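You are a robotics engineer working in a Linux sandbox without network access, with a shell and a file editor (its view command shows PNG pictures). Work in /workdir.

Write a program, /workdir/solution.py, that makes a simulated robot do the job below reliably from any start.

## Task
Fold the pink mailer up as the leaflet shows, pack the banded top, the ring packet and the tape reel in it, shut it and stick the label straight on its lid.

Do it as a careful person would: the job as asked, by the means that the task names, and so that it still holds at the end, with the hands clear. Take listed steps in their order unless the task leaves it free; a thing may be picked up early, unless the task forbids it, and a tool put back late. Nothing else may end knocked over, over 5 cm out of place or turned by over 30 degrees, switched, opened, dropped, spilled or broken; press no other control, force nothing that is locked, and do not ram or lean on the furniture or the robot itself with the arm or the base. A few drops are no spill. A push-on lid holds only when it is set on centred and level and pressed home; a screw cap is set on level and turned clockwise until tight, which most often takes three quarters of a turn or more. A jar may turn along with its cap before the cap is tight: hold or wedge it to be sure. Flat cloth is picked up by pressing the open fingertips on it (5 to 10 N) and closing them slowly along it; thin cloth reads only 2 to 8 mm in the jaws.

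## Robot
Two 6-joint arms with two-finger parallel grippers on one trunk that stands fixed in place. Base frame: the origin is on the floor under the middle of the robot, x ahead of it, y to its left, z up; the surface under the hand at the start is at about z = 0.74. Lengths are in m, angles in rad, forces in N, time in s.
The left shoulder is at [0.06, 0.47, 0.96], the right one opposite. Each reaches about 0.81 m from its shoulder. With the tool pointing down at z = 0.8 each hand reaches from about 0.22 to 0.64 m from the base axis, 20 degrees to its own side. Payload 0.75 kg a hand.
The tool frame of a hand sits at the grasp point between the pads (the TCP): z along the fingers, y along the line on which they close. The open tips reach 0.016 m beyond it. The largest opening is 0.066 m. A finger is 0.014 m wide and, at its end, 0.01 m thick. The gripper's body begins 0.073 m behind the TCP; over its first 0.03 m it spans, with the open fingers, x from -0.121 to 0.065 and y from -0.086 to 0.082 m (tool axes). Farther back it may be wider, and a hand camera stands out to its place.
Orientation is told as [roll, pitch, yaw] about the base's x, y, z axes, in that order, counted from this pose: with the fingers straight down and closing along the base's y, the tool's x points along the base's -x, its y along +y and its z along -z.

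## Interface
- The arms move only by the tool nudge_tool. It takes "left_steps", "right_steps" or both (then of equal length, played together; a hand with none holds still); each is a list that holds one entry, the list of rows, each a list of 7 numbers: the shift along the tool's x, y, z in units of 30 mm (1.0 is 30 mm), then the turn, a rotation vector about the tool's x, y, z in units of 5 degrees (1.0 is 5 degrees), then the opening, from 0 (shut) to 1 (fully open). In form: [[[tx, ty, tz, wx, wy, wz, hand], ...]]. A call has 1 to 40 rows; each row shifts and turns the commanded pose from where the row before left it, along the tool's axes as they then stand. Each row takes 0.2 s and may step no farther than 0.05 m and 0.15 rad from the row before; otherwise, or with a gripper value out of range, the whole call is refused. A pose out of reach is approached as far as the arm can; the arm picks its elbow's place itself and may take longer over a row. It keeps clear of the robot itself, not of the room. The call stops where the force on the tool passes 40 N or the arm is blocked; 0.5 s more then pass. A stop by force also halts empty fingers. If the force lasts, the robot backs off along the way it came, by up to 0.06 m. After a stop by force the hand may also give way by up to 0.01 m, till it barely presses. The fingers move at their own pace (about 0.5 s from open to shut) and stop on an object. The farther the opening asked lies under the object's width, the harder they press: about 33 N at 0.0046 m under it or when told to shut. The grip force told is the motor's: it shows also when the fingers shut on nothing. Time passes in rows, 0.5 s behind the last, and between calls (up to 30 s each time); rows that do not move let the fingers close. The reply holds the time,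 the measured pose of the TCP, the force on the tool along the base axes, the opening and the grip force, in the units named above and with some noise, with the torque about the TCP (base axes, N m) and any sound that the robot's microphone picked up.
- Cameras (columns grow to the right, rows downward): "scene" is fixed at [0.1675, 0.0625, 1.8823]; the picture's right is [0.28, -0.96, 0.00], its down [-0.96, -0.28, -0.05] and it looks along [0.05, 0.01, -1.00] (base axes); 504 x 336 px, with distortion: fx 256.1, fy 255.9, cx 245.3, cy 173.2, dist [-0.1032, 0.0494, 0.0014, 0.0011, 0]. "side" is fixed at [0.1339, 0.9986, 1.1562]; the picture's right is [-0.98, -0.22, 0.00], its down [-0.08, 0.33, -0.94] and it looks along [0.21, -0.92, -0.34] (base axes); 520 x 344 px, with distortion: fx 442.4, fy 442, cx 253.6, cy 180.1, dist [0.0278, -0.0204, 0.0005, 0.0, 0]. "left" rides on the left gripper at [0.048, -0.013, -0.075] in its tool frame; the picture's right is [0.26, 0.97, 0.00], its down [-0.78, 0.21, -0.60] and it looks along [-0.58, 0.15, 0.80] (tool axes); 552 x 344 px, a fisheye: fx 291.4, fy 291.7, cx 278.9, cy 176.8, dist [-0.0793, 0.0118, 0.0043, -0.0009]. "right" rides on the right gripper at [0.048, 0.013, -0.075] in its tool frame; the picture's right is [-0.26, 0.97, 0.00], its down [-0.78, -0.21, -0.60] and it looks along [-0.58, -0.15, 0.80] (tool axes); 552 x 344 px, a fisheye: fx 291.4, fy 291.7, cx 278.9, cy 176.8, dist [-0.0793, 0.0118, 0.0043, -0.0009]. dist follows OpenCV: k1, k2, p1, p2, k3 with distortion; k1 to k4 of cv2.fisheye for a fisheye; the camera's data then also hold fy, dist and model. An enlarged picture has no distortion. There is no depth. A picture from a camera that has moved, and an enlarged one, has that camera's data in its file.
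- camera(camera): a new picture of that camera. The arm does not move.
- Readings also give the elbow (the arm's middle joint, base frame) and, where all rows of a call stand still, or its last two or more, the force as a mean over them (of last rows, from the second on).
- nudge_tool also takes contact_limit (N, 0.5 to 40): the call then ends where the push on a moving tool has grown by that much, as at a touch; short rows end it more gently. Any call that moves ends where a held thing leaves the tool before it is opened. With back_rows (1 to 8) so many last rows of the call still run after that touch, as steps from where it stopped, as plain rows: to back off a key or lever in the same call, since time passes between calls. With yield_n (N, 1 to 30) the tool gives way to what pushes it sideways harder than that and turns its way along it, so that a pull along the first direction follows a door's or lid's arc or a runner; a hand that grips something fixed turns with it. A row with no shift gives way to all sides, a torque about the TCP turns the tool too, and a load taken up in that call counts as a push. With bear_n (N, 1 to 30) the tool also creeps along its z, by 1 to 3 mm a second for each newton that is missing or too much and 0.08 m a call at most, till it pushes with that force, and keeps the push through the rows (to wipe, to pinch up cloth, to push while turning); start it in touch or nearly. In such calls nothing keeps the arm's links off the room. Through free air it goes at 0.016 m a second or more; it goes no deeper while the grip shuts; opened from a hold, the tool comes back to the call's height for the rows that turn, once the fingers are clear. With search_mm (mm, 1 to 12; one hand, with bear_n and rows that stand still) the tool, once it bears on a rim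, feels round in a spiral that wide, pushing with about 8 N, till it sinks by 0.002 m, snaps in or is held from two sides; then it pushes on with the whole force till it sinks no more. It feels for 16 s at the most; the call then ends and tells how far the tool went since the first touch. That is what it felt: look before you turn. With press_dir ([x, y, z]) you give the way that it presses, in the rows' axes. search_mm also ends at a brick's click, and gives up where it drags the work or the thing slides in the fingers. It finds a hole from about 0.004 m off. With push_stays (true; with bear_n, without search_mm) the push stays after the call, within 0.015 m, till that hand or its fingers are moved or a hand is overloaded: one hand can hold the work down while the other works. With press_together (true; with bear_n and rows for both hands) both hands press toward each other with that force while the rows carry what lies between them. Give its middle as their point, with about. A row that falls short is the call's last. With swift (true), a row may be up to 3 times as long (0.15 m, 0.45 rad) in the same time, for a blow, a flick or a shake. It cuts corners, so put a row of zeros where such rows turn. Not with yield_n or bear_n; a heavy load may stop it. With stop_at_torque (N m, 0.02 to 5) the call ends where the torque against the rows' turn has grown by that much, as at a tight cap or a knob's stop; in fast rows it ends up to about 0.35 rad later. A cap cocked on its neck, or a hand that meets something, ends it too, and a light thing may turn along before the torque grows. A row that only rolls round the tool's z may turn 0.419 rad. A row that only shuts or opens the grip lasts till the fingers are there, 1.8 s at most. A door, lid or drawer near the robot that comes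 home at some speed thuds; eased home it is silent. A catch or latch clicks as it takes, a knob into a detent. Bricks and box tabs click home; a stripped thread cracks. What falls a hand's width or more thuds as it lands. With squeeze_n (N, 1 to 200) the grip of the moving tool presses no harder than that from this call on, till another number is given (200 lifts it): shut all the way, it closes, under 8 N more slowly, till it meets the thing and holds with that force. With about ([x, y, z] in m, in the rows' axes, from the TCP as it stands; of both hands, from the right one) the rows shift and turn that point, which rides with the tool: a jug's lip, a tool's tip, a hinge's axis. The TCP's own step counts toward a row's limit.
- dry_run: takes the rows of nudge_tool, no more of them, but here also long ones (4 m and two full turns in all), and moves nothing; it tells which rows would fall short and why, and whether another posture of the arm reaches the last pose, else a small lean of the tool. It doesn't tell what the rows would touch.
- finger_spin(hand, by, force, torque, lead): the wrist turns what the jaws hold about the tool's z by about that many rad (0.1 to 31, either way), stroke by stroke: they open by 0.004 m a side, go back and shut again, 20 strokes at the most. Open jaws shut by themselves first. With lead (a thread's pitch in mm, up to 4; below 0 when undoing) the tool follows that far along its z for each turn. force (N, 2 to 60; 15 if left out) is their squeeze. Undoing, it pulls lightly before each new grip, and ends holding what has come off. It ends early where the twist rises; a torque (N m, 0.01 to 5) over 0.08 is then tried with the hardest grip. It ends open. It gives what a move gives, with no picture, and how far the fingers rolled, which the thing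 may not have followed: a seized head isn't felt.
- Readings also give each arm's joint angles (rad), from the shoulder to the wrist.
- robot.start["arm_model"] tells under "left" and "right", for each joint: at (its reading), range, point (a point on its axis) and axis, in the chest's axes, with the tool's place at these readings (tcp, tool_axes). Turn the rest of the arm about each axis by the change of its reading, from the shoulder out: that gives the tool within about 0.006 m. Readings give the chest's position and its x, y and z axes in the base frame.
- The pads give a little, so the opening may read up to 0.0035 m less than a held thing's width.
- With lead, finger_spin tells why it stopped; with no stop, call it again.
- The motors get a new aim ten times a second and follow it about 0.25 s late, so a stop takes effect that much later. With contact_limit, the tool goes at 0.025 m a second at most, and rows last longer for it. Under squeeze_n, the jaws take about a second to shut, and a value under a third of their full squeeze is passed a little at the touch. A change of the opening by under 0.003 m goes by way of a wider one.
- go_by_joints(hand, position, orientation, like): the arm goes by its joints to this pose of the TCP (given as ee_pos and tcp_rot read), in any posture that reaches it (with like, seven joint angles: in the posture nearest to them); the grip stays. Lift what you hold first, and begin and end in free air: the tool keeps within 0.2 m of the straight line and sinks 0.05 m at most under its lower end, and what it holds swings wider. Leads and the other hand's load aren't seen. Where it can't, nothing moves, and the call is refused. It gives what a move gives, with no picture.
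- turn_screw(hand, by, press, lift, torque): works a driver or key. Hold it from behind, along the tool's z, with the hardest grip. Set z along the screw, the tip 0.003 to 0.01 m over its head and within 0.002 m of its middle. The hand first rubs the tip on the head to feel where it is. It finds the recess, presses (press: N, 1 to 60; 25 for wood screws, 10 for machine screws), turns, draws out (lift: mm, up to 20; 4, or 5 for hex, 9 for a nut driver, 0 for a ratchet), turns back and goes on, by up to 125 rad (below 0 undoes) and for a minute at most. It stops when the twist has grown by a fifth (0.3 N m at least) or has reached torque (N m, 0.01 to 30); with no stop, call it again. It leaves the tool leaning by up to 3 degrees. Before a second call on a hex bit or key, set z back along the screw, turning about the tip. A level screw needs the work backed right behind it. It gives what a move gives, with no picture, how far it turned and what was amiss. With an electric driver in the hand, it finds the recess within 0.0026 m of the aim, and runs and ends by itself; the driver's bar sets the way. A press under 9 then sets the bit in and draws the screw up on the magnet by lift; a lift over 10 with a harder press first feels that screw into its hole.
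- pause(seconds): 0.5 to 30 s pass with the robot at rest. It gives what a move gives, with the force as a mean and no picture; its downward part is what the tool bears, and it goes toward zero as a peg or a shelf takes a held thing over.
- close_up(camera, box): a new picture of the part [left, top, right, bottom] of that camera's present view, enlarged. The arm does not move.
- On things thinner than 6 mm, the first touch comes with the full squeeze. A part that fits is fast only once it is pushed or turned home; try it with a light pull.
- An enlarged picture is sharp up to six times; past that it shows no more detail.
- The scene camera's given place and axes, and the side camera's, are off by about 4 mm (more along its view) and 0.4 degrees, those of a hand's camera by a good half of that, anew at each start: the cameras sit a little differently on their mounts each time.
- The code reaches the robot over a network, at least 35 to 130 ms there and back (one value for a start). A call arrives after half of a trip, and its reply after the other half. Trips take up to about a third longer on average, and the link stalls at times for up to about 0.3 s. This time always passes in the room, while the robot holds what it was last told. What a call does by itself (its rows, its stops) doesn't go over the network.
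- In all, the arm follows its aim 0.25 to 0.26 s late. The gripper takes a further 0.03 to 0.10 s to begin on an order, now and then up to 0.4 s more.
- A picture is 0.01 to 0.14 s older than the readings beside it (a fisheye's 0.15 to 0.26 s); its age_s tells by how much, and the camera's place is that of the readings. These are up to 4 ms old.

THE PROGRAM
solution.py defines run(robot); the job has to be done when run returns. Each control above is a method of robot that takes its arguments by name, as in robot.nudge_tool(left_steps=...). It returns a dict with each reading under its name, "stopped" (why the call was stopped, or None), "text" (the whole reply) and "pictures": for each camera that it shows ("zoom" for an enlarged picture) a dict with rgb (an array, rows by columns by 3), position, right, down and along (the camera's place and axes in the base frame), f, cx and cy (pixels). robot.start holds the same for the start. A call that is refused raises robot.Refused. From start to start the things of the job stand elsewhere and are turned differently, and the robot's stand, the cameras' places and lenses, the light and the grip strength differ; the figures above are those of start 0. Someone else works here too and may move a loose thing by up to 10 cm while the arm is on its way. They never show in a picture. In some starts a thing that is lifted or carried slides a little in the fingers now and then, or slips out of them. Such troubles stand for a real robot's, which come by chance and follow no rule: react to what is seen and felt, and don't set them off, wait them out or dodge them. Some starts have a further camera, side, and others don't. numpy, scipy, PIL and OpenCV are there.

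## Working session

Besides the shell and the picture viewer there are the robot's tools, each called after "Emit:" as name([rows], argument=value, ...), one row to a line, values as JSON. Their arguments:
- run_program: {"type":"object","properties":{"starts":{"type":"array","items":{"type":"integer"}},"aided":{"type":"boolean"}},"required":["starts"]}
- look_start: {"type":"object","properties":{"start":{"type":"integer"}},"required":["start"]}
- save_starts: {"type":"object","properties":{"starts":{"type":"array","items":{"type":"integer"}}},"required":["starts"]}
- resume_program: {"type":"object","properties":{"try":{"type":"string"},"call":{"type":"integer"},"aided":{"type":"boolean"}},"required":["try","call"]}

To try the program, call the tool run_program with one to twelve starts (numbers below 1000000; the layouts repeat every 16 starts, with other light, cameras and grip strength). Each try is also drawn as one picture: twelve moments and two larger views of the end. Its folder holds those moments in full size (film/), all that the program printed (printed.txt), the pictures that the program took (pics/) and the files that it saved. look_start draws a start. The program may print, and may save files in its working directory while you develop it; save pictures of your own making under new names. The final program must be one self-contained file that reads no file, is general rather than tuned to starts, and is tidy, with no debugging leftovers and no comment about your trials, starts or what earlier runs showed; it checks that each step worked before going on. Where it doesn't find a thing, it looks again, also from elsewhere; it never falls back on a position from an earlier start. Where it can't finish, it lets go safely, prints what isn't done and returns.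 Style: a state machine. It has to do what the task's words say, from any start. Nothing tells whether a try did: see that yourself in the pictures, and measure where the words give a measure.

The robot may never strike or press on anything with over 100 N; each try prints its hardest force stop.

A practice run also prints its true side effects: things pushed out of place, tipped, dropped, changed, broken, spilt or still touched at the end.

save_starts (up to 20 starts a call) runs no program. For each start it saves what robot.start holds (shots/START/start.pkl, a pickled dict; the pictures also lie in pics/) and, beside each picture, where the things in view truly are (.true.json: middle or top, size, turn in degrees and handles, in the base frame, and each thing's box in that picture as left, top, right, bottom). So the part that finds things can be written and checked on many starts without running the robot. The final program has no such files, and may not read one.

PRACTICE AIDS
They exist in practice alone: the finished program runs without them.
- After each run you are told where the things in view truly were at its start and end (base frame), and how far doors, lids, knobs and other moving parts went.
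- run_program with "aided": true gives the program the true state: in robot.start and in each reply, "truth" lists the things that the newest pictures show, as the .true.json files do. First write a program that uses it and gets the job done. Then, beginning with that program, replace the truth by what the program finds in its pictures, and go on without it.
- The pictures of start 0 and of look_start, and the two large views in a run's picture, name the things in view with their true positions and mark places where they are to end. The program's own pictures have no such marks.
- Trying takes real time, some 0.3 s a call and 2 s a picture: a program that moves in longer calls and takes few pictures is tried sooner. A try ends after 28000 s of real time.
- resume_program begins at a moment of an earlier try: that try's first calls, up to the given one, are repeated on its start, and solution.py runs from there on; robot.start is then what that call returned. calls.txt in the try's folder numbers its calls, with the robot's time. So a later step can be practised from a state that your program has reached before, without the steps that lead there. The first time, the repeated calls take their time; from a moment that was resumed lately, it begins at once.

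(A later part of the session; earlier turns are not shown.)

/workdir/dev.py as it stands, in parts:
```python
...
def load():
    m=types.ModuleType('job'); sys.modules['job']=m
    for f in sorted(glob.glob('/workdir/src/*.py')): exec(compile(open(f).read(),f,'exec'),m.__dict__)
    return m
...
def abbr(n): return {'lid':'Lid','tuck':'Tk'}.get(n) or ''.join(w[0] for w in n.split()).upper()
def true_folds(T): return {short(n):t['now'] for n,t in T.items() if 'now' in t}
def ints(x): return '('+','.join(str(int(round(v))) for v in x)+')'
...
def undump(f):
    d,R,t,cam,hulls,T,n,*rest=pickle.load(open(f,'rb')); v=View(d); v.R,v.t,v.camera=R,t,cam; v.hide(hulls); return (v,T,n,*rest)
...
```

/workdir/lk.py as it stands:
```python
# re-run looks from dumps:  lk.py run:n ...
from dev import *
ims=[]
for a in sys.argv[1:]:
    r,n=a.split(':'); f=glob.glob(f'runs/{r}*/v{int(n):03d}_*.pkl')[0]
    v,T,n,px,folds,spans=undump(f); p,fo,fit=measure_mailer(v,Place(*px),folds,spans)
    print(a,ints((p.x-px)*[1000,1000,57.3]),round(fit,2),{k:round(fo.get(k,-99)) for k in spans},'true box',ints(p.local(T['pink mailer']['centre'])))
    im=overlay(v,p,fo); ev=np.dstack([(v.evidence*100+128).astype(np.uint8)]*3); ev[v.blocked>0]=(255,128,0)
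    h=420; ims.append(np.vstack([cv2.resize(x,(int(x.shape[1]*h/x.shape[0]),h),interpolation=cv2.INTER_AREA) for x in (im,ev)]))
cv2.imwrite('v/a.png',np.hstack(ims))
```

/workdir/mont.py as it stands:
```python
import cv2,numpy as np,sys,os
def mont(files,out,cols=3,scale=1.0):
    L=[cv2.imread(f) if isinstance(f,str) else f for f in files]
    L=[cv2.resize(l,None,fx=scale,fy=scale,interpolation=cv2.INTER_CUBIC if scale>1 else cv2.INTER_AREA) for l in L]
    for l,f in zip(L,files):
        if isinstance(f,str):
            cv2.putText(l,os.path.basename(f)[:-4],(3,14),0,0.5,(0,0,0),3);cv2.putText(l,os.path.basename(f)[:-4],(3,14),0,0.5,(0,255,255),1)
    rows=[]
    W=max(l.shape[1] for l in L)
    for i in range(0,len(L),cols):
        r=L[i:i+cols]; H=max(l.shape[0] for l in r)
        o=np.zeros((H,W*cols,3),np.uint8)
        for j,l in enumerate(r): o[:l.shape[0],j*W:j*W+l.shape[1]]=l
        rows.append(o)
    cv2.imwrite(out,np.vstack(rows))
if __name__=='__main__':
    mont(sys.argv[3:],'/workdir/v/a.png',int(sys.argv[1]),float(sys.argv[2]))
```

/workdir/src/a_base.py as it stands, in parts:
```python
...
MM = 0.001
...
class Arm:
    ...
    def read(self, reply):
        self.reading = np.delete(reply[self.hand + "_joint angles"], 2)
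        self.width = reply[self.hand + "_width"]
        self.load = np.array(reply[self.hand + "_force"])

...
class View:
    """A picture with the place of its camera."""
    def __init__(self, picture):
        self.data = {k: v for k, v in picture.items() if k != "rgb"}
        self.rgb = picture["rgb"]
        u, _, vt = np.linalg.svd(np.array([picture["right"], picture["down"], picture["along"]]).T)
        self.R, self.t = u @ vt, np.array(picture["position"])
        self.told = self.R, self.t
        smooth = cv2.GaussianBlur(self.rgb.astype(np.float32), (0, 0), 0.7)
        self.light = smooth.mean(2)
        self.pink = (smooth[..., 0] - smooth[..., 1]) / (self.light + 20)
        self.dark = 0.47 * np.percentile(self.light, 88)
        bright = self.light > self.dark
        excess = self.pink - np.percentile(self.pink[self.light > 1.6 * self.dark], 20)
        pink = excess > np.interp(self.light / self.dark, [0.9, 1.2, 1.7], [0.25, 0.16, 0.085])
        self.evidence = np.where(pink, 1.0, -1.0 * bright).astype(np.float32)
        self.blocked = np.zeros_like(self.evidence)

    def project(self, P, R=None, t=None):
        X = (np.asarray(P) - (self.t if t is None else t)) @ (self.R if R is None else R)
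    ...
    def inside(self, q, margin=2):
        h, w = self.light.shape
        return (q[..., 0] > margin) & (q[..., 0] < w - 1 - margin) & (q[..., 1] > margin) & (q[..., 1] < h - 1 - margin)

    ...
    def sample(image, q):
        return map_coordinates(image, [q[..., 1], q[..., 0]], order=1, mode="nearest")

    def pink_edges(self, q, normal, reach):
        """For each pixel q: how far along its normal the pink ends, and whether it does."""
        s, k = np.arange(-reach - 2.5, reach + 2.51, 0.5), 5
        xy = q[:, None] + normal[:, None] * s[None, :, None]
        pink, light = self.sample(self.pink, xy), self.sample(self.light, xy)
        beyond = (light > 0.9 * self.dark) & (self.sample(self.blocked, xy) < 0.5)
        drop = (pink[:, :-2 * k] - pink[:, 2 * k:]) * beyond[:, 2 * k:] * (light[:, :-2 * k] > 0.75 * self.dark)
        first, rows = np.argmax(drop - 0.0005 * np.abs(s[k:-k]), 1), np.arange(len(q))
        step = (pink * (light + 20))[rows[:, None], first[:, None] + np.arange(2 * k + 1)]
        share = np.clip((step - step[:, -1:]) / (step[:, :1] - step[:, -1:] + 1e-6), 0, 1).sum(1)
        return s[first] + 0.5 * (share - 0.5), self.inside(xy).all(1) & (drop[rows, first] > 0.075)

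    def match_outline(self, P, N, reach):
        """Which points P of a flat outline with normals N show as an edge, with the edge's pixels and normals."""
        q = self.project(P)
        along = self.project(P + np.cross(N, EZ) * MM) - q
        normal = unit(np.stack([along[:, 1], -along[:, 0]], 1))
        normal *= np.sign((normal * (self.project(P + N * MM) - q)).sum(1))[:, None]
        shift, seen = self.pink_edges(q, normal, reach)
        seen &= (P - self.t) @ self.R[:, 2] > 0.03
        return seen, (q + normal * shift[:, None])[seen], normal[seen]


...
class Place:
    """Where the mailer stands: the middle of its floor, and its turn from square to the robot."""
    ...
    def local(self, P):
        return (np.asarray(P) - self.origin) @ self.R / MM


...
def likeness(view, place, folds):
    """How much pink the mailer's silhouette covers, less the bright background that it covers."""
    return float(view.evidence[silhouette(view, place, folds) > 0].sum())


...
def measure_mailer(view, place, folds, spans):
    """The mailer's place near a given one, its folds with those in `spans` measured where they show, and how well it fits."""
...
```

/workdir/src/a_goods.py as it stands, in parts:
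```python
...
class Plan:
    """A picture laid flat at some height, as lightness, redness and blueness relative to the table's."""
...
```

```bash
cd /workdir; cat > t15.py <<'E'
from dev import *
from mont import mont
def pic(f):
    d=json.load(open(f[:-4]+'.json')); d['rgb']=cv2.imread(f)[:,:,::-1].copy(); return d
ims=[]
for s in (17,22,25,26):
    f=sorted(glob.glob(f'runs/094_start{s}/pics/*_scene.png'))[-1]
    d=pic(f); 
    if s==17: print({k:v for k,v in d.items() if k!='rgb'})
    v=View(d)
    plan = Plan(v, (0.12, -0.5), (0.4, 0.35), TABLE, 0.003)
    bare = (np.abs(plan.red) < 0.1) & (np.abs(plan.blue) < 0.1) & (plan.light > -0.35) & plan.seen
    print(s,f,''.join('%d'%min(9,x*30) for x in bare.mean(1)))
    q=v.project(np.stack(np.meshgrid(plan.xs,plan.ys,[TABLE],indexing='ij'),-1)[:,:,0])
    rgb=np.dstack([v.sample(v.rgb[...,k].astype(float),q) for k in (2,1,0)]).astype(np.uint8)
    ims+=[rgb[::-1,::-1].copy(),np.dstack([bare*255]*3).astype(np.uint8)[::-1,::-1].copy()]
mont(ims,'v/a.png',2,2)
E
python t15.py
```

```text
{'position': [0.1191, 0.4512, 1.8138], 'right': [-0.8126, -0.5828, 0.0], 'down': [-0.5431, 0.7572, -0.3629], 'along': [0.2115, -0.2949, -0.9318], 'f': 268.3, 'cx': 245.3, 'cy': 173.2, 'fy': 268.1, 'dist': [-0.1032, 0.0494, 0.0014, 0.0011, 0], 'model': 'radial', 'age_s': 0.085}
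17 runs/094_start17/pics/055_scene.png 0000000000000000000002999999999999999999999999999999999999999999999999999999999999999998888999
22 runs/094_start22/pics/054_scene.png 0000000000000000001899999999999999999999999999999999999999999999999999999999999999999999999999
25 runs/094_start25/pics/055_scene.png 0000000000000000000289877777776666666555399999999999999999999999999999999999999999999999999999
26 runs/094_start26/pics/055_scene.png 0000000000000000000000000099999999999999999999999999999999999999999999999999999999999999999999
```

View /workdir/v/a.png

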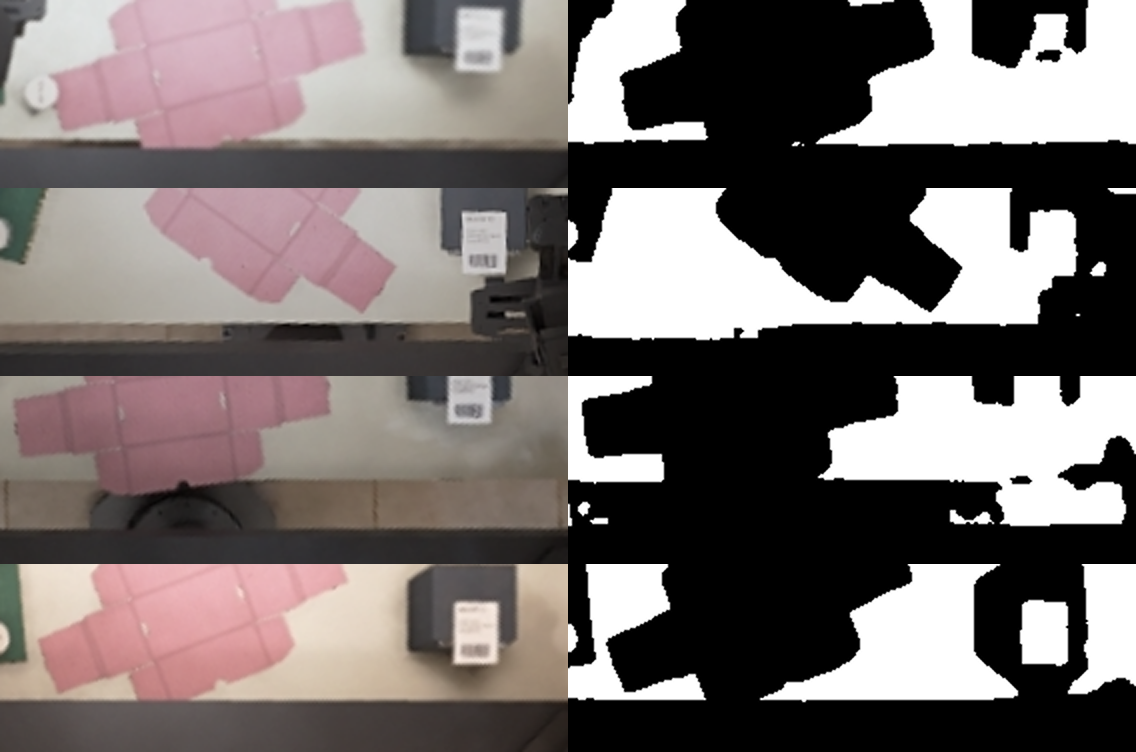

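```bash
cd /workdir; python lk.py 094_start26:259 094_start22:390 094_start17:146; cat rehearse.py
```

```text
094_start26:259 (11,0,-1) 0.54 {'back': 85} true box (-2,-10,2)
094_start22:390 (0,0,0) 0.95 {'back': 84, 'right wing': 53} true box (5,-2,2)
094_start17:146 (-5,-3,10) 0.4 {'back': 70, 'front': 80} true box (4,39,2)
# offline rehearsal: the arms follow their aims exactly, all checks pass; tells of reach and joint limits
from dev import *
import types
def rehearse(edge,line,feeder,label_x):
    st=pickle.load(open('shots/0/start.pkl','rb'))
    class Refused(Exception): pass
    job=Job(types.SimpleNamespace(start=st,Refused=Refused)); b=job.body; seen=set()
    def call(name,**a):
        b.clicks+=1
        if name=='go_by_joints': b.arms[a['hand']].reading=np.delete(a['like'],2)
        for h,arm in b.arms.items():
            if h+'_steps' in a or a.get('hand')==h:
                if name=='nudge_tool': arm.reading=arm.aim-arm.offset
                arm.width=max(arm.grip*0.066+np.linalg.norm(arm.force)*0.0002,0.002); q=arm.q
                m=np.minimum(q-arm.LOW,arm.HIGH-q); d=np.linalg.norm(arm.chain(q)[2][3]-arm.shoulder)
                if (m.min()<0.1 or d>0.585 or abs(q[4])<0.15) and (caller(),h) not in seen: seen.add((caller(),h)); print('   ',caller(),h,np.round(q,2),'reach %.3f'%d)
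        return dict(stopped=None,text='')
    b.call=call; b.picture=lambda *a:None; b.from_above=lambda *a:None
    for a in b.arms.values(): a.learn=lambda:None
    job.look=lambda *a,**k:None
    J.measure_mailer=lambda v,p,f,s:(p,f,1)
    job.edge,job.line,job.feeder=edge,line,feeder; job.place=Place(0.36,0.02,0.3)
    job.search_label=lambda:Place(label_x,feeder-0.059,0); J.find_label=lambda *a:job.search_label(); job.see_label=lambda *a:np.zeros(3)
    job.search_good=lambda n:vec(0.4,0.4,0); job.check_held=lambda n:None; J.find_good=lambda *a:vec(0.4,0.4,0); J.on_board=lambda *a:True
    state=('square_up',)
    while state:
        try: state=job.enter(*state)
        except Trouble as e: print('TROUBLE',state,e,caller_of(e)); return
    print('ok',edge,line,feeder)
for a in ((0.18,-0.05,-0.33,0.275),(0.25,-0.05,-0.33,0.375),(0.25,0.07,-0.215,0.375),(0.18,0.07,-0.215,0.275),(0.2,0.0,-0.378,0.325)): rehearse(*a)
```

View /workdir/v/a.png

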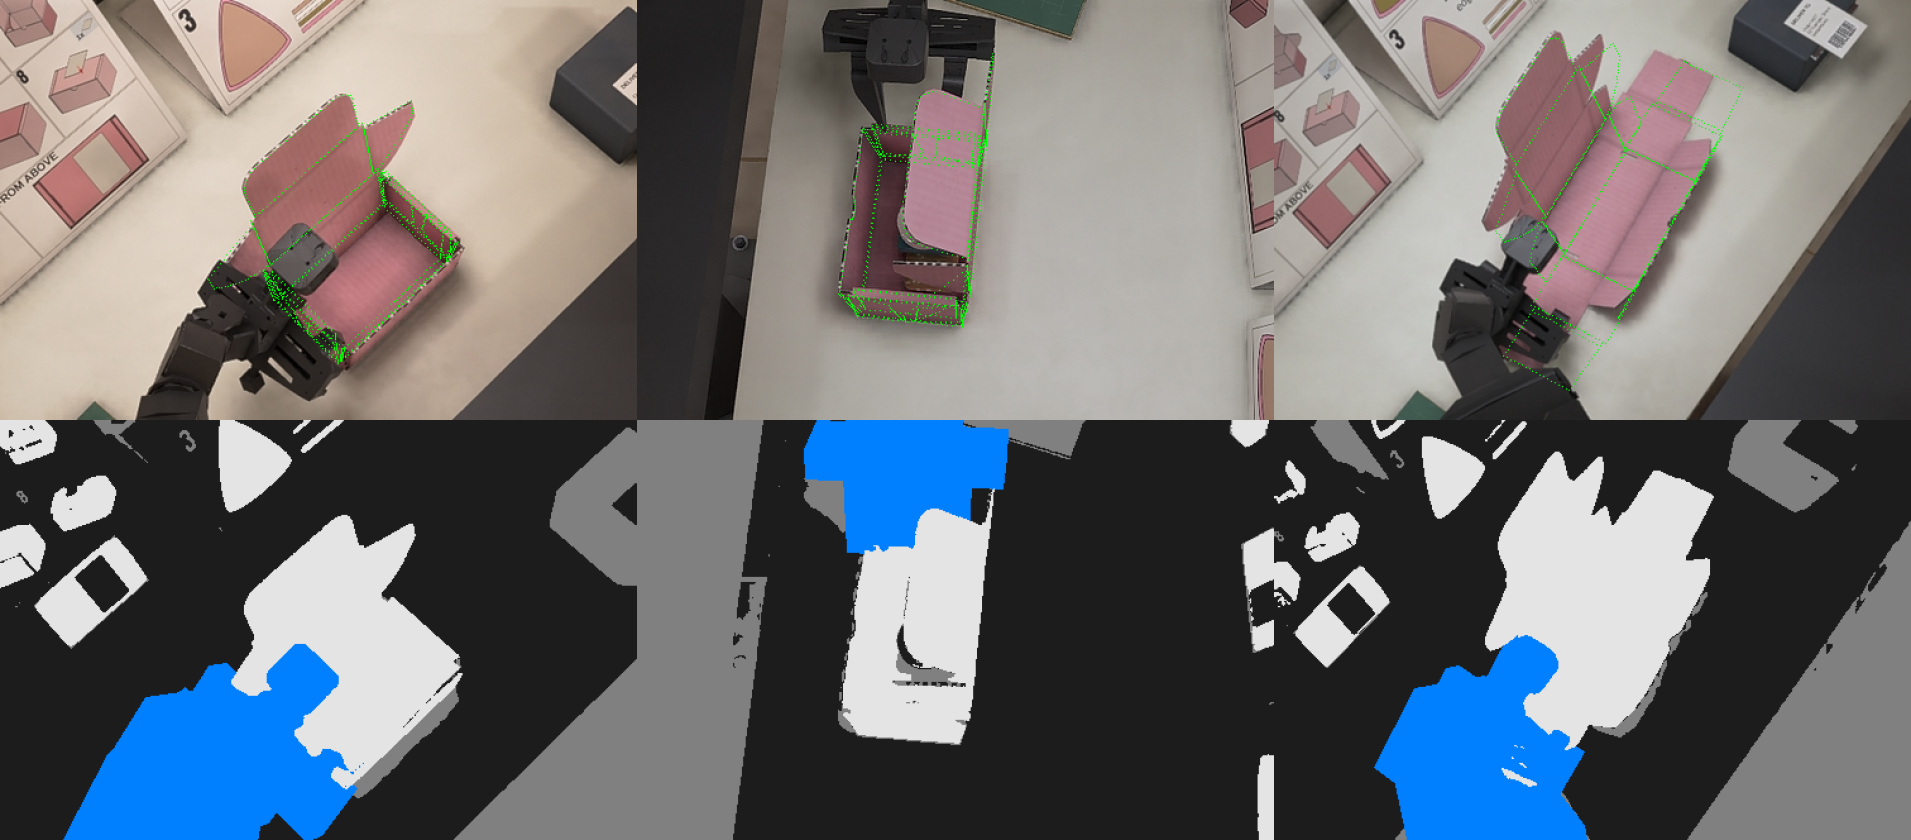

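```bash
cd /workdir; python lk.py 094_start26:426 094_start26:439 094_start22:405 | cut -c1-200; cp v/a.png v/b.png;  python lk.py 094_start26:458 094_start26:166 094_start22:384 | cut -c1-200; python -c "
import cv2,numpy as np
a=cv2.imread('v/b.png');b=cv2.imread('v/a.png');cv2.imwrite('v/a.png',np.vstack([a[:420],b[:420]]))"
```

```text
094_start26:426 (1,-1,1) 0.95 {'back': 91, 'front': 81, 'lid': 2, 'tuck': 54} true box (-3,1,2)
094_start26:439 (1,-3,0) 0.84 {'back': 89, 'front': 81, 'lid': 2, 'tuck': 54} true box (-5,1,1)
094_start22:405 (1,2,0) 0.96 {'back': 85, 'front': 81, 'lid': 4, 'tuck': 53} true box (6,-3,2)
094_start26:458 (1,-4,-1) 0.95 {'back': 90, 'lid': 84} true box (-5,1,1)
094_start26:166 (2,0,0) 0.89 {'back': 69, 'front': 67} true box (-2,0,1)
094_start22:384 (0,2,0) 0.97 {'back': 85, 'front': 81, 'lid': 7, 'tuck': 54} true box (6,-2,2)
```

View /workdir/v/a.png

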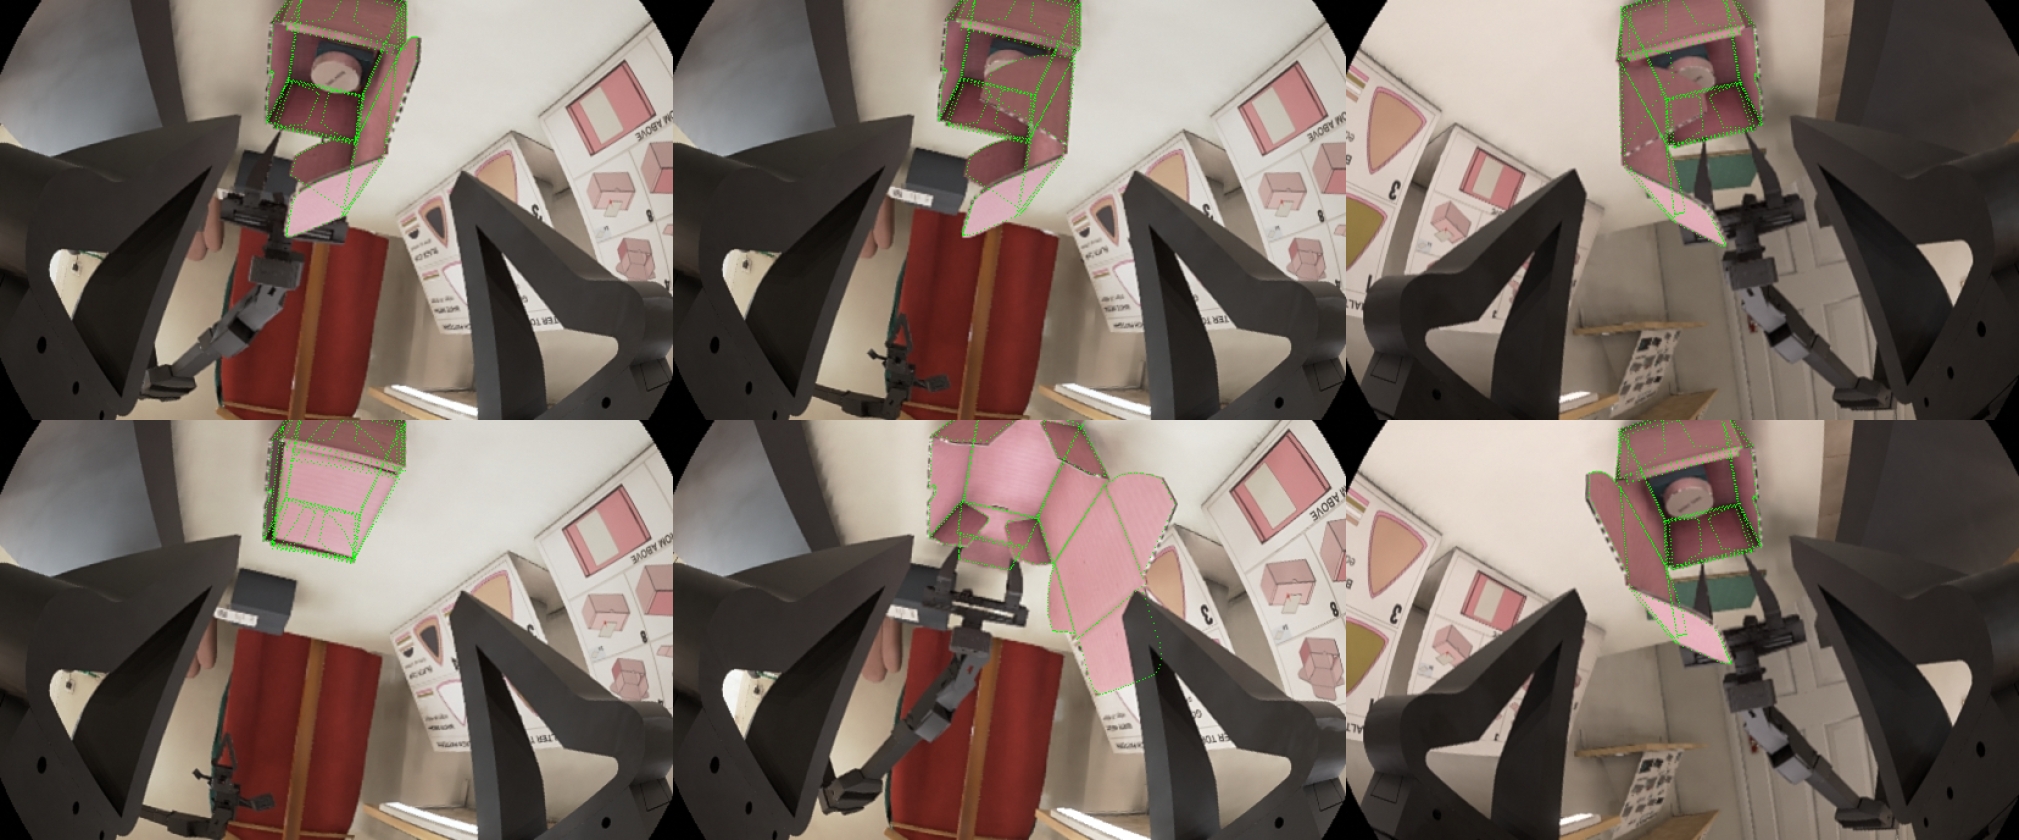

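```bash
cd /workdir; cat > reg.py <<'E'
# regression of the looks on dumps: reg.py 'glob' [kind]
from dev import *
import collections
from multiprocessing import Pool
def one(f):
    v,T,n,px,folds,spans=undump(f)
    if 'pink mailer' not in T: return None
    t0=time.time(); p,fo,fit=measure_mailer(v,Place(*px),folds,spans); m=T['pink mailer']; tf=true_folds(T)
    return f,np.r_[p.local(m['centre'])[:2],m['yaw']+90-np.degrees(p.x[2])],fit,{k:round(fo.get(k,-99)-tf[k]) for k in spans if k in tf},time.time()-t0
if __name__=='__main__':
    kind=sys.argv[2] if len(sys.argv)>2 else 'look'
    for d in sorted(glob.glob('runs/'+sys.argv[1])):
        R=[r for r in Pool(2).map(one,sorted(glob.glob(d+f'/v*_{kind}.pkl'))) if r]
        if not R: continue
        E=np.array([r[1] for r in R]); med=np.median(E[:8],0); E=E-med
        print(d,len(R),'offset',med,'rms',np.sqrt((E**2).mean(0)),'fit %.2f'%np.mean([r[2] for r in R]),'t %.2f'%np.mean([r[4] for r in R]))
        print('   ',' '.join('%s%s%.2f%s'%(os.path.basename(r[0])[1:4],ints(e),r[2],{abbr(k):x for k,x in r[3].items() if abs(x)>4} or '') for r,e in zip(R,E) if abs(e[:2]).max()>3 or abs(e[2])>1.5 or r[2]<0.85 or any(abs(x)>4 for x in r[3].values())))
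E
time python reg.py '094*'
```

```text
runs/094_start17 24 offset [ 3.408 -2.567 -0.407] rms [0.658 8.53  0.178] fit 0.95 t 0.57
    146(0,42,0)0.40{'B': -11, 'F': 35} 171(0,-1,0)0.96{'F': -5} 172(0,-1,0)0.98{'F': -5} 184(1,-1,0)0.98{'F': -5} 189(1,-1,0)0.97{'F': -5} 201(1,-1,0)0.98{'F': -5} 218(1,-1,0)0.98{'F': -5} 222(1,0,0)0.97{'F': -5}
runs/094_start22 48 offset [ 4.336 -1.555 -0.566] rms [0.659 1.074 0.323] fit 0.96 t 0.44
    290(1,-1,0)0.93{'RO': 5} 390(0,-1,0)0.95{'RW': -111} 411(0,-1,0)0.97{'RW': -111} 431(-1,-1,0)0.97{'RW': -114} 452(0,-2,0)0.96{'RW': -115}
runs/094_start25 44 offset [ 0.731 -7.403 -0.22 ] rms [1.354 0.584 0.33 ] fit 0.97 t 0.52
    
runs/094_start26 62 offset [-0.668  1.968  0.15 ] rms [1.261 6.367 0.763] fit 0.81 t 0.65
    129(-1,0,0)0.96{'F': -8} 130(-1,0,0)0.97{'F': -8} 213(0,-10,3)0.59 215(0,-10,3)0.61 234(4,-12,3)0.53 259(-1,-12,0)0.54 261(-1,-12,0)0.54 273(-1,-12,0)0.54 275(-1,-12,0)0.53 286(-1,-11,1)0.54 288(-1,-11,1)0.53 299(-1,-11,1)0.57 301(-1,-10,1)0.56 362(-1,-11,1)0.56 364(-1,-11,1)0.55 378(-3,-11,1)0.58 380(-3,-11,1)0.58 389(-2,-11,0)0.55{'RW': -70} 391(-2,-11,0)0.57{'RW': -70} 395(-2,-10,0)0.61 397(-2,-10,0)0.61 401(-1,-11,0)0.53 403(-1,-11,0)0.55 432(0,1,0)0.94{'LW': -76} 455(-1,0,1)0.92{'Lid': -6} 492(-1,0,1)0.77 501(-2,0,1)0.80
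real	0m54.273s
user	1m41.301s
sys	0m1.808s
```

```bash
cd /workdir; python - <<'E'
import re
s=open('src/a_base.py').read()
old=s[s.index("    def pink_edges"):s.index("    def match_outline")]
new='''    def pink_edges(self, q, normal, reach):
        """For each pixel q: how far along its normal the pink ends, and whether it does."""
        s, k = np.arange(-reach - 2.5, reach + 2.51, 0.5), 5
        xy = q[:, None] + normal[:, None] * s[None, :, None]
        pink, light = self.sample(self.pink, xy), self.sample(self.light, xy)
        ends = np.maximum(*(self.sample(self.evidence, xy + gap * normal[:, None]) for gap in (2, 5))) < 0.5
        beyond = (light > self.shadow * self.dark) & (self.sample(self.blocked, xy) < 0.5) & ends
        drop = (pink[:, :-2 * k] - pink[:, 2 * k:]) * beyond[:, 2 * k:] * (light[:, :-2 * k] > 0.75 * self.dark)
        first, rows = np.argmax(drop - 0.0005 * np.abs(s[k:-k]), 1), np.arange(len(q))
        step = (pink * (light + 20))[rows[:, None], first[:, None] + np.arange(2 * k + 1)]
        share = np.clip((step - step[:, -1:]) / (step[:, :1] - step[:, -1:] + 1e-6), 0, 1).sum(1)
        return s[first] + 0.5 * (share - 0.5), self.inside(xy).all(1) & (drop[rows, first] > 0.075)

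'''
s=s.replace(old,new).replace("        self.blocked = np.zeros_like(self.evidence)\n","        self.blocked = np.zeros_like(self.evidence)\n        self.shadow = 0.9\n")
open('src/a_base.py','w').write(s)
E
python reg.py '094*26'; sed -i 's/self.shadow = 0.9/self.shadow = 0.5/' src/a_base.py;  python reg.py '094*'
```

```text
runs/094_start26 62 offset [-0.665  1.978  0.15 ] rms [1.067 0.706 0.42 ] fit 0.93 t 0.55
    129(-1,0,0)0.96{'F': -8} 130(-1,0,0)0.97{'F': -8} 389(-1,1,-1)0.89{'RW': -70} 391(-1,1,-1)0.87{'RW': -70} 432(0,1,0)0.94{'LW': -76} 492(-1,0,0)0.78 501(-2,-1,1)0.80
runs/094_start17 24 offset [ 3.416 -2.342 -0.413] rms [0.682 8.479 0.214] fit 0.95 t 0.54
    146(0,41,0)0.40{'B': -11, 'F': 35} 184(1,0,0)0.98{'F': -5} 218(1,-1,0)0.97{'F': -5}
runs/094_start22 48 offset [ 4.344 -1.502 -0.568] rms [0.648 1.111 0.324] fit 0.96 t 0.41
    290(1,-1,0)0.93{'RO': 5} 390(0,-1,0)0.94{'RW': -113} 411(0,-1,0)0.97{'RW': -111} 431(-1,-1,0)0.97{'RW': -113} 452(0,-2,0)0.96{'RW': -115}
runs/094_start25 44 offset [ 0.866 -7.559 -0.172] rms [1.448 0.616 0.313] fit 0.97 t 0.39
    
runs/094_start26 62 offset [-0.635  2.149  0.144] rms [1.077 0.474 0.375] fit 0.93 t 0.46
    129(-1,-1,0)0.96{'F': -8} 130(-1,0,0)0.97{'F': -8} 389(-1,0,-1)0.88{'RW': -71} 391(-1,0,0)0.89{'RW': -70} 432(0,0,0)0.95{'LW': -76} 492(-1,1,0)0.77 501(-1,1,0)0.76
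```

```bash
cd /workdir; sed -i '/self.shadow = 0.5/d; s/light > self.shadow \* self.dark/light > 0.9 * self.dark/' src/a_base.py; cat > t16.py <<'E'
from dev import *
for a,w in (('094_start26:426','right wing'),('094_start26:439','right wing'),('094_start26:406','right wing'),('094_start22:384','left wing'),('094_start22:405','left wing'),('094_start26:383','left wing')):
    r,n=a.split(':'); f=glob.glob(f'runs/{r}*/v{int(n):03d}_*.pkl')[0]
    v,T,n,px,folds,spans=undump(f); p,fo,fit=measure_mailer(v,Place(*px),{**folds,w:88},{**spans,w:(0,100)})
    k=(v.data["f"] * MM / np.linalg.norm(v.t - p.origin)) ** 2
    L=np.array([likeness(v,p,{**fo,w:x}) for x in range(0,101,10)])/k
    print(a,round(fit,2),{k:round(fo.get(k,-99)) for k in [*spans,w]},true_folds(T).get(w),np.round(L-L.max()))
E
python t16.py; python reg.py '094*' aside
```

```text
094_start26:426 0.95 {'back': 91, 'front': 81, 'lid': 2, 'tuck': 54, 'right wing': 92} 93.0 [-2153. -2028. -1869. -1657. -1343.  -986.  -668.  -382.  -153.     0.   -37.]
094_start26:439 0.84 {'back': 89, 'front': 81, 'lid': 2, 'tuck': 55, 'right wing': 92} 91.2 [-2230. -2093. -1905. -1624. -1313. -1010.  -731.  -446.  -147.     0.   -75.]
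094_start26:406 0.83 {'back': 80, 'front': 82, 'lid': 2, 'tuck': 51, 'right wing': 87} 91.2 [-2656. -2257. -1834. -1457. -1104.  -776.  -462.  -215.   -13.     0.  -191.]
094_start22:384 0.97 {'back': 85, 'front': 81, 'lid': 6, 'tuck': 54, 'left wing': 88} -2.1 [   0.  -43.  -70.  -68.  -83. -102. -118. -132. -147. -162. -179.]
094_start22:405 0.96 {'back': 85, 'front': 81, 'lid': 4, 'tuck': 53, 'left wing': 88} -2.2 [   0.  -57.  -89. -111. -123. -141. -149. -153. -166. -179. -192.]
094_start26:383 0.96 {'back': 82, 'front': 81, 'lid': 4, 'tuck': 54, 'left wing': 0} -0.6 [   0. -173. -289. -354. -390. -416. -435. -457. -468. -477. -487.]
runs/094_start22 9 offset [ 5.905 -2.61  -0.51 ] rms [1.266 0.603 0.274] fit 0.94 t 0.68
    239(-1,0,0)0.77 370(3,-1,-1)0.97
runs/094_start25 2 offset [-0.175 -8.048  0.338] rms [0.211 0.735 0.05 ] fit 0.89 t 0.62
    
runs/094_start26 11 offset [-1.48   0.942  0.093] rms [2.462 0.297 0.58 ] fit 0.92 t 0.86
    177(-1,0,-1)0.79 304(3,0,0)0.96 406(-1,0,1)0.85 439(-3,0,1)0.84 458(-3,0,1)0.95{'Lid': -7} 466(-5,0,1)0.95{'Lid': 5}
```

```bash
cd /workdir; awk '$1>=169 && $1<=217' runs/094_start25/trace.txt | cut -c1-220; echo; awk '$1>=135 && $1<=171' runs/094_start17/trace.txt | cut -c1-220
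```

```text
171 t327 drag<fold_front: L(-144,44,5) e(8,-10,0) F(-2,-9,23) w66 | B81 F13 LI18 LT4 | box(2,32,2) y-0.4 t0 
173 t330 >overfold_front<fold_front: L(-145,4,5) e(8,-10,0) F(0,-9,23) w66 R(21,-111,101) e(-412,-27,-186) F(8,-4,2) w65 | B81 F13 LI18 LT4 | box(1,-7,2) y-0.0 t0 
174 t332 overfold_front<fold_front: L(-145,4,5) e(8,-10,0) F(-1,-8,23) w66 R(21,-109,13) e(0,0,-1) F(1,-1,3) w34 | B81 F13 LI18 LT4 | box(1,-7,2) y-0.0 t0 
175 t334 overfold_front<fold_front: L(-149,9,4) e(4,-5,-1) F(1,-4,20) w66 R(21,-65,55) e(-4,-11,-2) F(-11,3,-6) w34 | B81 F45 LI18 LO3 LT4 | box(-1,10,6) y4.0 t3 
176 t337 overfold_front<fold_front: L(-154,15,5) e(0,1,0) F(-1,-2,18) w66 R(19,-2,38) e(-6,-13,-2) F(9,-8,3) w34 | B80 F59 LI17 | box(-5,40,2) y13.0 t0 
177 t357 overfold_front<fold_front: L(-154,15,4) e(0,1,-1) F(-1,-2,19) w66 R(18,2,37) e(-7,-10,-3) F(3,-5,1) w34 | B80 F58 LI14 | box(-5,42,3) y14.0 t1 
178 t363 overfold_front<fold_front: L(-154,15,4) e(0,1,-1) F(-1,-1,19) w65 R(189,-100,150) e(-1,0,0) F(-7,3,-1) w33 | B80 F30 LI13 | box(-5,42,2) y14.0 t0 
179 t365 >park<hold: L(-154,15,4) e(0,1,-1) F(-1,-2,19) w65 | B80 F30 LI13 | box(-5,42,2) y14.0 t0 
183 t368 withdraw<let_go: L(-151,2,5) e(0,0,0) F(-3,-4,8) w65 | B80 F30 LI13 | box(-1,-8,2) y0.3 t0 
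184 t370 withdraw<let_go: L(-200,10,77) e(-1,-1,-3) F(4,5,-4) w66 | B80 F30 LI14 | box(-2,-8,1) y0.3 t0 
185 t372 withdraw<let_go: L(-200,13,128) e(-1,2,-3) F(0,0,-5) w66 | B80 LI14 | box(-2,-8,1) y0.3 t0 
186 t374 >park<let_go:  | LI14 | box(-2,-8,1) y0.3 t0 
188 t377 >pin<hold: L(-144,-1,99) e(280,59,-192) F(-5,-3,3) w66 | B80 F30 LI14 | box(-1,-8,1) y0.5 t0 
189 t378 pin<hold: L(-142,0,14) e(0,0,-2) F(-4,-3,4) w66 | B80 F30 LI14 | box(-1,-8,1) y0.5 t0 
190 t379 pin<hold: L(-142,1,14) e(0,1,-2) F(0,0,-2) w66 | B80 F30 LI14 | box(-1,-8,1) y0.5 t0 
191 t380 pin<hold: L(-142,-1,15) e(0,-1,-1) F(3,3,-4) w66 | B80 F30 LI14 | box(-1,-8,1) y0.5 t0 
192 t381 pin<hold: L(-141,0,15) e(1,0,-1) F(4,6,-5) w66 | B80 F30 LI14 | box(-1,-8,1) y0.5 t0 
193 t383 pin<hold: L(-141,-1,5) e(1,-1,-1) F(-3,-3,19) w66 | B80 F30 LI14 LT3 | box(-1,-8,2) y0.5 t0 
195 t385 drag<fold_front: L(-148,-4,5) e(1,0,-1) F(0,-2,17) w66 | B80 F30 LI14 LT3 | box(-3,-15,1) y-2.5 t0 
199 t388 withdraw<let_go: L(-145,-2,5) e(1,0,1) F(-2,-1,2) w66 | B80 F30 LI14 LT3 | box(0,-7,1) y-0.3 t0 
200 t391 withdraw<let_go: L(-196,4,79) e(-2,-1,-1) F(4,6,-4) w66 | B80 F30 LI14 LT3 | box(0,-7,1) y-0.3 t0 
201 t392 withdraw<let_go: L(-194,7,132) e(0,1,2) F(0,1,-6) w66 | B80 LI14 LT3 | box(0,-7,1) y-0.3 t0 
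202 t394 >park<let_go:  | LI14 LT3 | box(0,-7,1) y-0.3 t0 
204 t397 >pin<hold: L(-143,0,100) e(276,71,-190) F(-3,-3,3) w66 | B80 F30 LI14 LT3 | box(0,-7,1) y-0.4 t0 
205 t399 pin<hold: L(-142,-1,16) e(0,-1,0) F(-4,-3,2) w66 | B80 F30 LI14 LT3 | box(0,-7,1) y-0.4 t0 
206 t401 pin<hold: L(-141,0,4) e(1,0,-2) F(-3,-1,20) w66 | B80 F30 LI14 LT3 | box(0,-7,2) y-0.4 t0 
208 t404 drag<fold_front: L(-145,-1,5) e(1,1,1) F(-3,-6,20) w66 | B79 F30 LI14 LT3 | box(-1,-10,2) y-1.3 t0 
210 t406 >overfold_front<fold_front: L(-145,-1,4) e(1,1,0) F(-2,-4,20) w65 R(21,-103,111) e(-391,96,-176) F(6,-5,1) w33 | B79 F30 LI14 LT3 | box(0,-8,1) y-0.3 t0 
211 t409 overfold_front<fold_front: L(-145,-2,4) e(1,0,0) F(-4,-5,20) w65 R(19,-100,25) e(-1,1,0) F(-1,2,2) w33 | B79 F30 LI14 LT3 | box(0,-8,1) y-0.3 t0 
212 t411 overfold_front<fold_front: L(-146,-1,4) e(1,1,0) F(-2,-4,19) w65 R(20,-58,58) e(-5,-4,1) F(-9,6,-5) w34 | B79 F65 LI14 LT3 | box(0,-8,4) y-0.3 t2 
213 t413 overfold_front<fold_front: L(-146,-1,4) e(0,2,0) F(-1,-4,19) w65 R(19,6,45) e(-6,-5,5) F(10,-13,10) w34 | B79 F139 LFE-4 LI14 LT3 RFE-3 | box(-1,-4,1) y0.7 t0 
214 t434 overfold_front<fold_front: L(-146,0,4) e(0,2,0) F(-2,-3,20) w65 R(19,8,43) e(-6,-3,3) F(4,-6,7) w34 | B79 F142 LFE-10 LI14 LT3 RFE-10 | box(-1,-3,1) y0.7 t0 
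215 t440 overfold_front<fold_front: L(-146,0,4) e(0,2,0) F(-2,-2,21) w65 R(189,-99,151) e(-1,1,1) F(-5,6,-3) w33 | B79 F84 LI14 LT3 | box(-1,-4,2) y0.7 t0 
216 t442 >park<hold: L(-146,0,4) e(0,2,0) F(-1,-2,21) w65 | B79 F84 LI14 LT3 | box(-1,-4,2) y0.7 t0 

137 t272 drag<fold_front: L(-144,42,4) e(7,-10,-2) F(-2,-12,23) w66 | B81 F18 LI10 LT14 | box(4,38,2) y-0.3 t0 
139 t274 >overfold_front<fold_front: L(-143,2,4) e(8,-9,-1) F(0,-10,23) w66 R(23,-111,100) e(-431,-24,-189) F(8,-4,1) w66 | B81 F18 LI10 LT14 | box(4,-2,2) y-0.2 t0 
140 t276 overfold_front<fold_front: L(-144,2,4) e(7,-9,-1) F(-3,-10,24) w66 R(22,-110,13) e(1,-1,0) F(-1,0,4) w32 | B81 F15 LI10 LT14 | box(4,-2,2) y-0.2 t0 
141 t279 overfold_front<fold_front: L(-144,6,5) e(7,-6,0) F(0,-6,21) w66 R(21,-64,56) e(-4,-10,-1) F(-13,3,-5) w33 | B81 F53 LI10 LT14 | box(4,7,5) y1.8 t3 
142 t281 overfold_front<fold_front: L(-151,12,5) e(0,0,-1) F(0,-4,19) w66 R(16,-5,40) e(-9,-16,0) F(9,-9,5) w33 | B81 F82 LI10 LT10 | box(1,31,2) y8.8 t0 
143 t302 overfold_front<fold_front: L(-151,13,5) e(0,2,-1) F(0,-4,21) w66 R(16,-1,39) e(-9,-13,-1) F(3,-6,3) w33 | B81 F82 LI10 LT9 | box(0,34,2) y9.8 t0 
144 t308 overfold_front<fold_front: L(-151,13,5) e(0,2,-1) F(0,-2,22) w66 R(189,-101,150) e(-1,-1,0) F(-6,3,-2) w32 | B81 F46 LI10 LT8 | box(0,35,2) y9.8 t0 
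145 t309 >park<hold: L(-151,13,5) e(0,2,-1) F(-2,-3,21) w66 | B81 F46 LI10 LT8 | box(0,35,2) y9.8 t0 
152 t314 withdraw<let_go: L(-147,2,5) e(1,0,1) F(-4,-3,9) w66 | B81 F46 LI10 LT9 | box(5,-2,2) y-0.2 t0 
153 t316 withdraw<let_go: L(-196,9,79) e(0,0,-1) F(4,6,-5) w66 | B81 F46 LI10 LT10 | box(4,-3,2) y-0.2 t0 
154 t318 withdraw<let_go: L(-197,9,128) e(-1,0,-3) F(2,1,-6) w66 | B81 LI10 LT10 | box(4,-3,2) y-0.2 t0 
155 t320 >park<let_go:  | LI10 LT10 | box(4,-3,2) y-0.2 t0 
157 t323 >pin<hold: L(-144,-1,99) e(255,76,-191) F(-4,-5,2) w66 | B81 F46 LI10 LT10 | box(4,-4,2) y-0.3 t0 
158 t324 pin<hold: L(-143,-1,15) e(-1,-1,-1) F(-3,-4,4) w66 | B81 F46 LI10 LT10 | box(4,-4,2) y-0.3 t0 
159 t325 pin<hold: L(-142,0,15) e(0,0,-1) F(-2,0,2) w66 | B81 F46 LI10 LT10 | box(4,-4,2) y-0.3 t0 
160 t327 pin<hold: L(-142,1,5) e(0,1,-1) F(-4,-2,19) w66 | B81 F46 LI10 LT10 | box(4,-3,2) y-0.3 t0 
162 t330 drag<fold_front: L(-146,-1,5) e(2,-1,0) F(-1,-2,19) w66 | B80 F45 LI10 LT10 | box(4,-6,2) y-1.3 t0 
164 t333 >overfold_front<fold_front: L(-145,0,5) e(2,0,0) F(1,0,19) w66 R(21,-92,128) e(-414,99,-159) F(8,-7,-1) w32 | B80 F45 LI10 LT10 | box(4,-3,1) y-0.2 t0 
165 t335 overfold_front<fold_front: L(-145,0,5) e(2,0,0) F(0,0,19) w66 R(22,-90,41) e(1,-1,0) F(-1,0,4) w32 | B80 F45 LI10 LT10 | box(4,-3,2) y-0.2 t0 
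166 t338 overfold_front<fold_front: L(-145,0,5) e(2,0,0) F(0,0,19) w66 R(22,-58,58) e(-3,-4,0) F(-10,8,-2) w33 | B80 F67 LI10 LT10 | box(4,-3,1) y-0.2 t0 
167 t340 overfold_front<fold_front: L(-146,1,5) e(1,1,-1) F(-1,-1,18) w66 R(17,5,43) e(-8,-7,3) F(10,-11,9) w33 | B80 F138 LFE-4 LI10 LT10 | box(3,1,1) y0.8 t0 
168 t360 overfold_front<fold_front: L(-146,1,4) e(1,1,-1) F(-1,-2,18) w66 R(17,7,43) e(-8,-4,3) F(4,-6,6) w33 | B80 F140 LFE-8 LI10 LT10 RFE-8 | box(3,2,1) y0.8 t0 
169 t366 overfold_front<fold_front: L(-146,1,4) e(1,1,-1) F(-2,-1,20) w66 R(189,-101,151) e(-1,-1,1) F(-6,7,-1) w33 | B80 F84 LI10 LT10 | box(3,2,1) y0.8 t0 
170 t368 >park<hold: L(-146,1,4) e(1,1,-1) F(-2,-3,18) w66 | B80 F84 LI10 LT10 | box(3,2,1) y0.8 t0 
```

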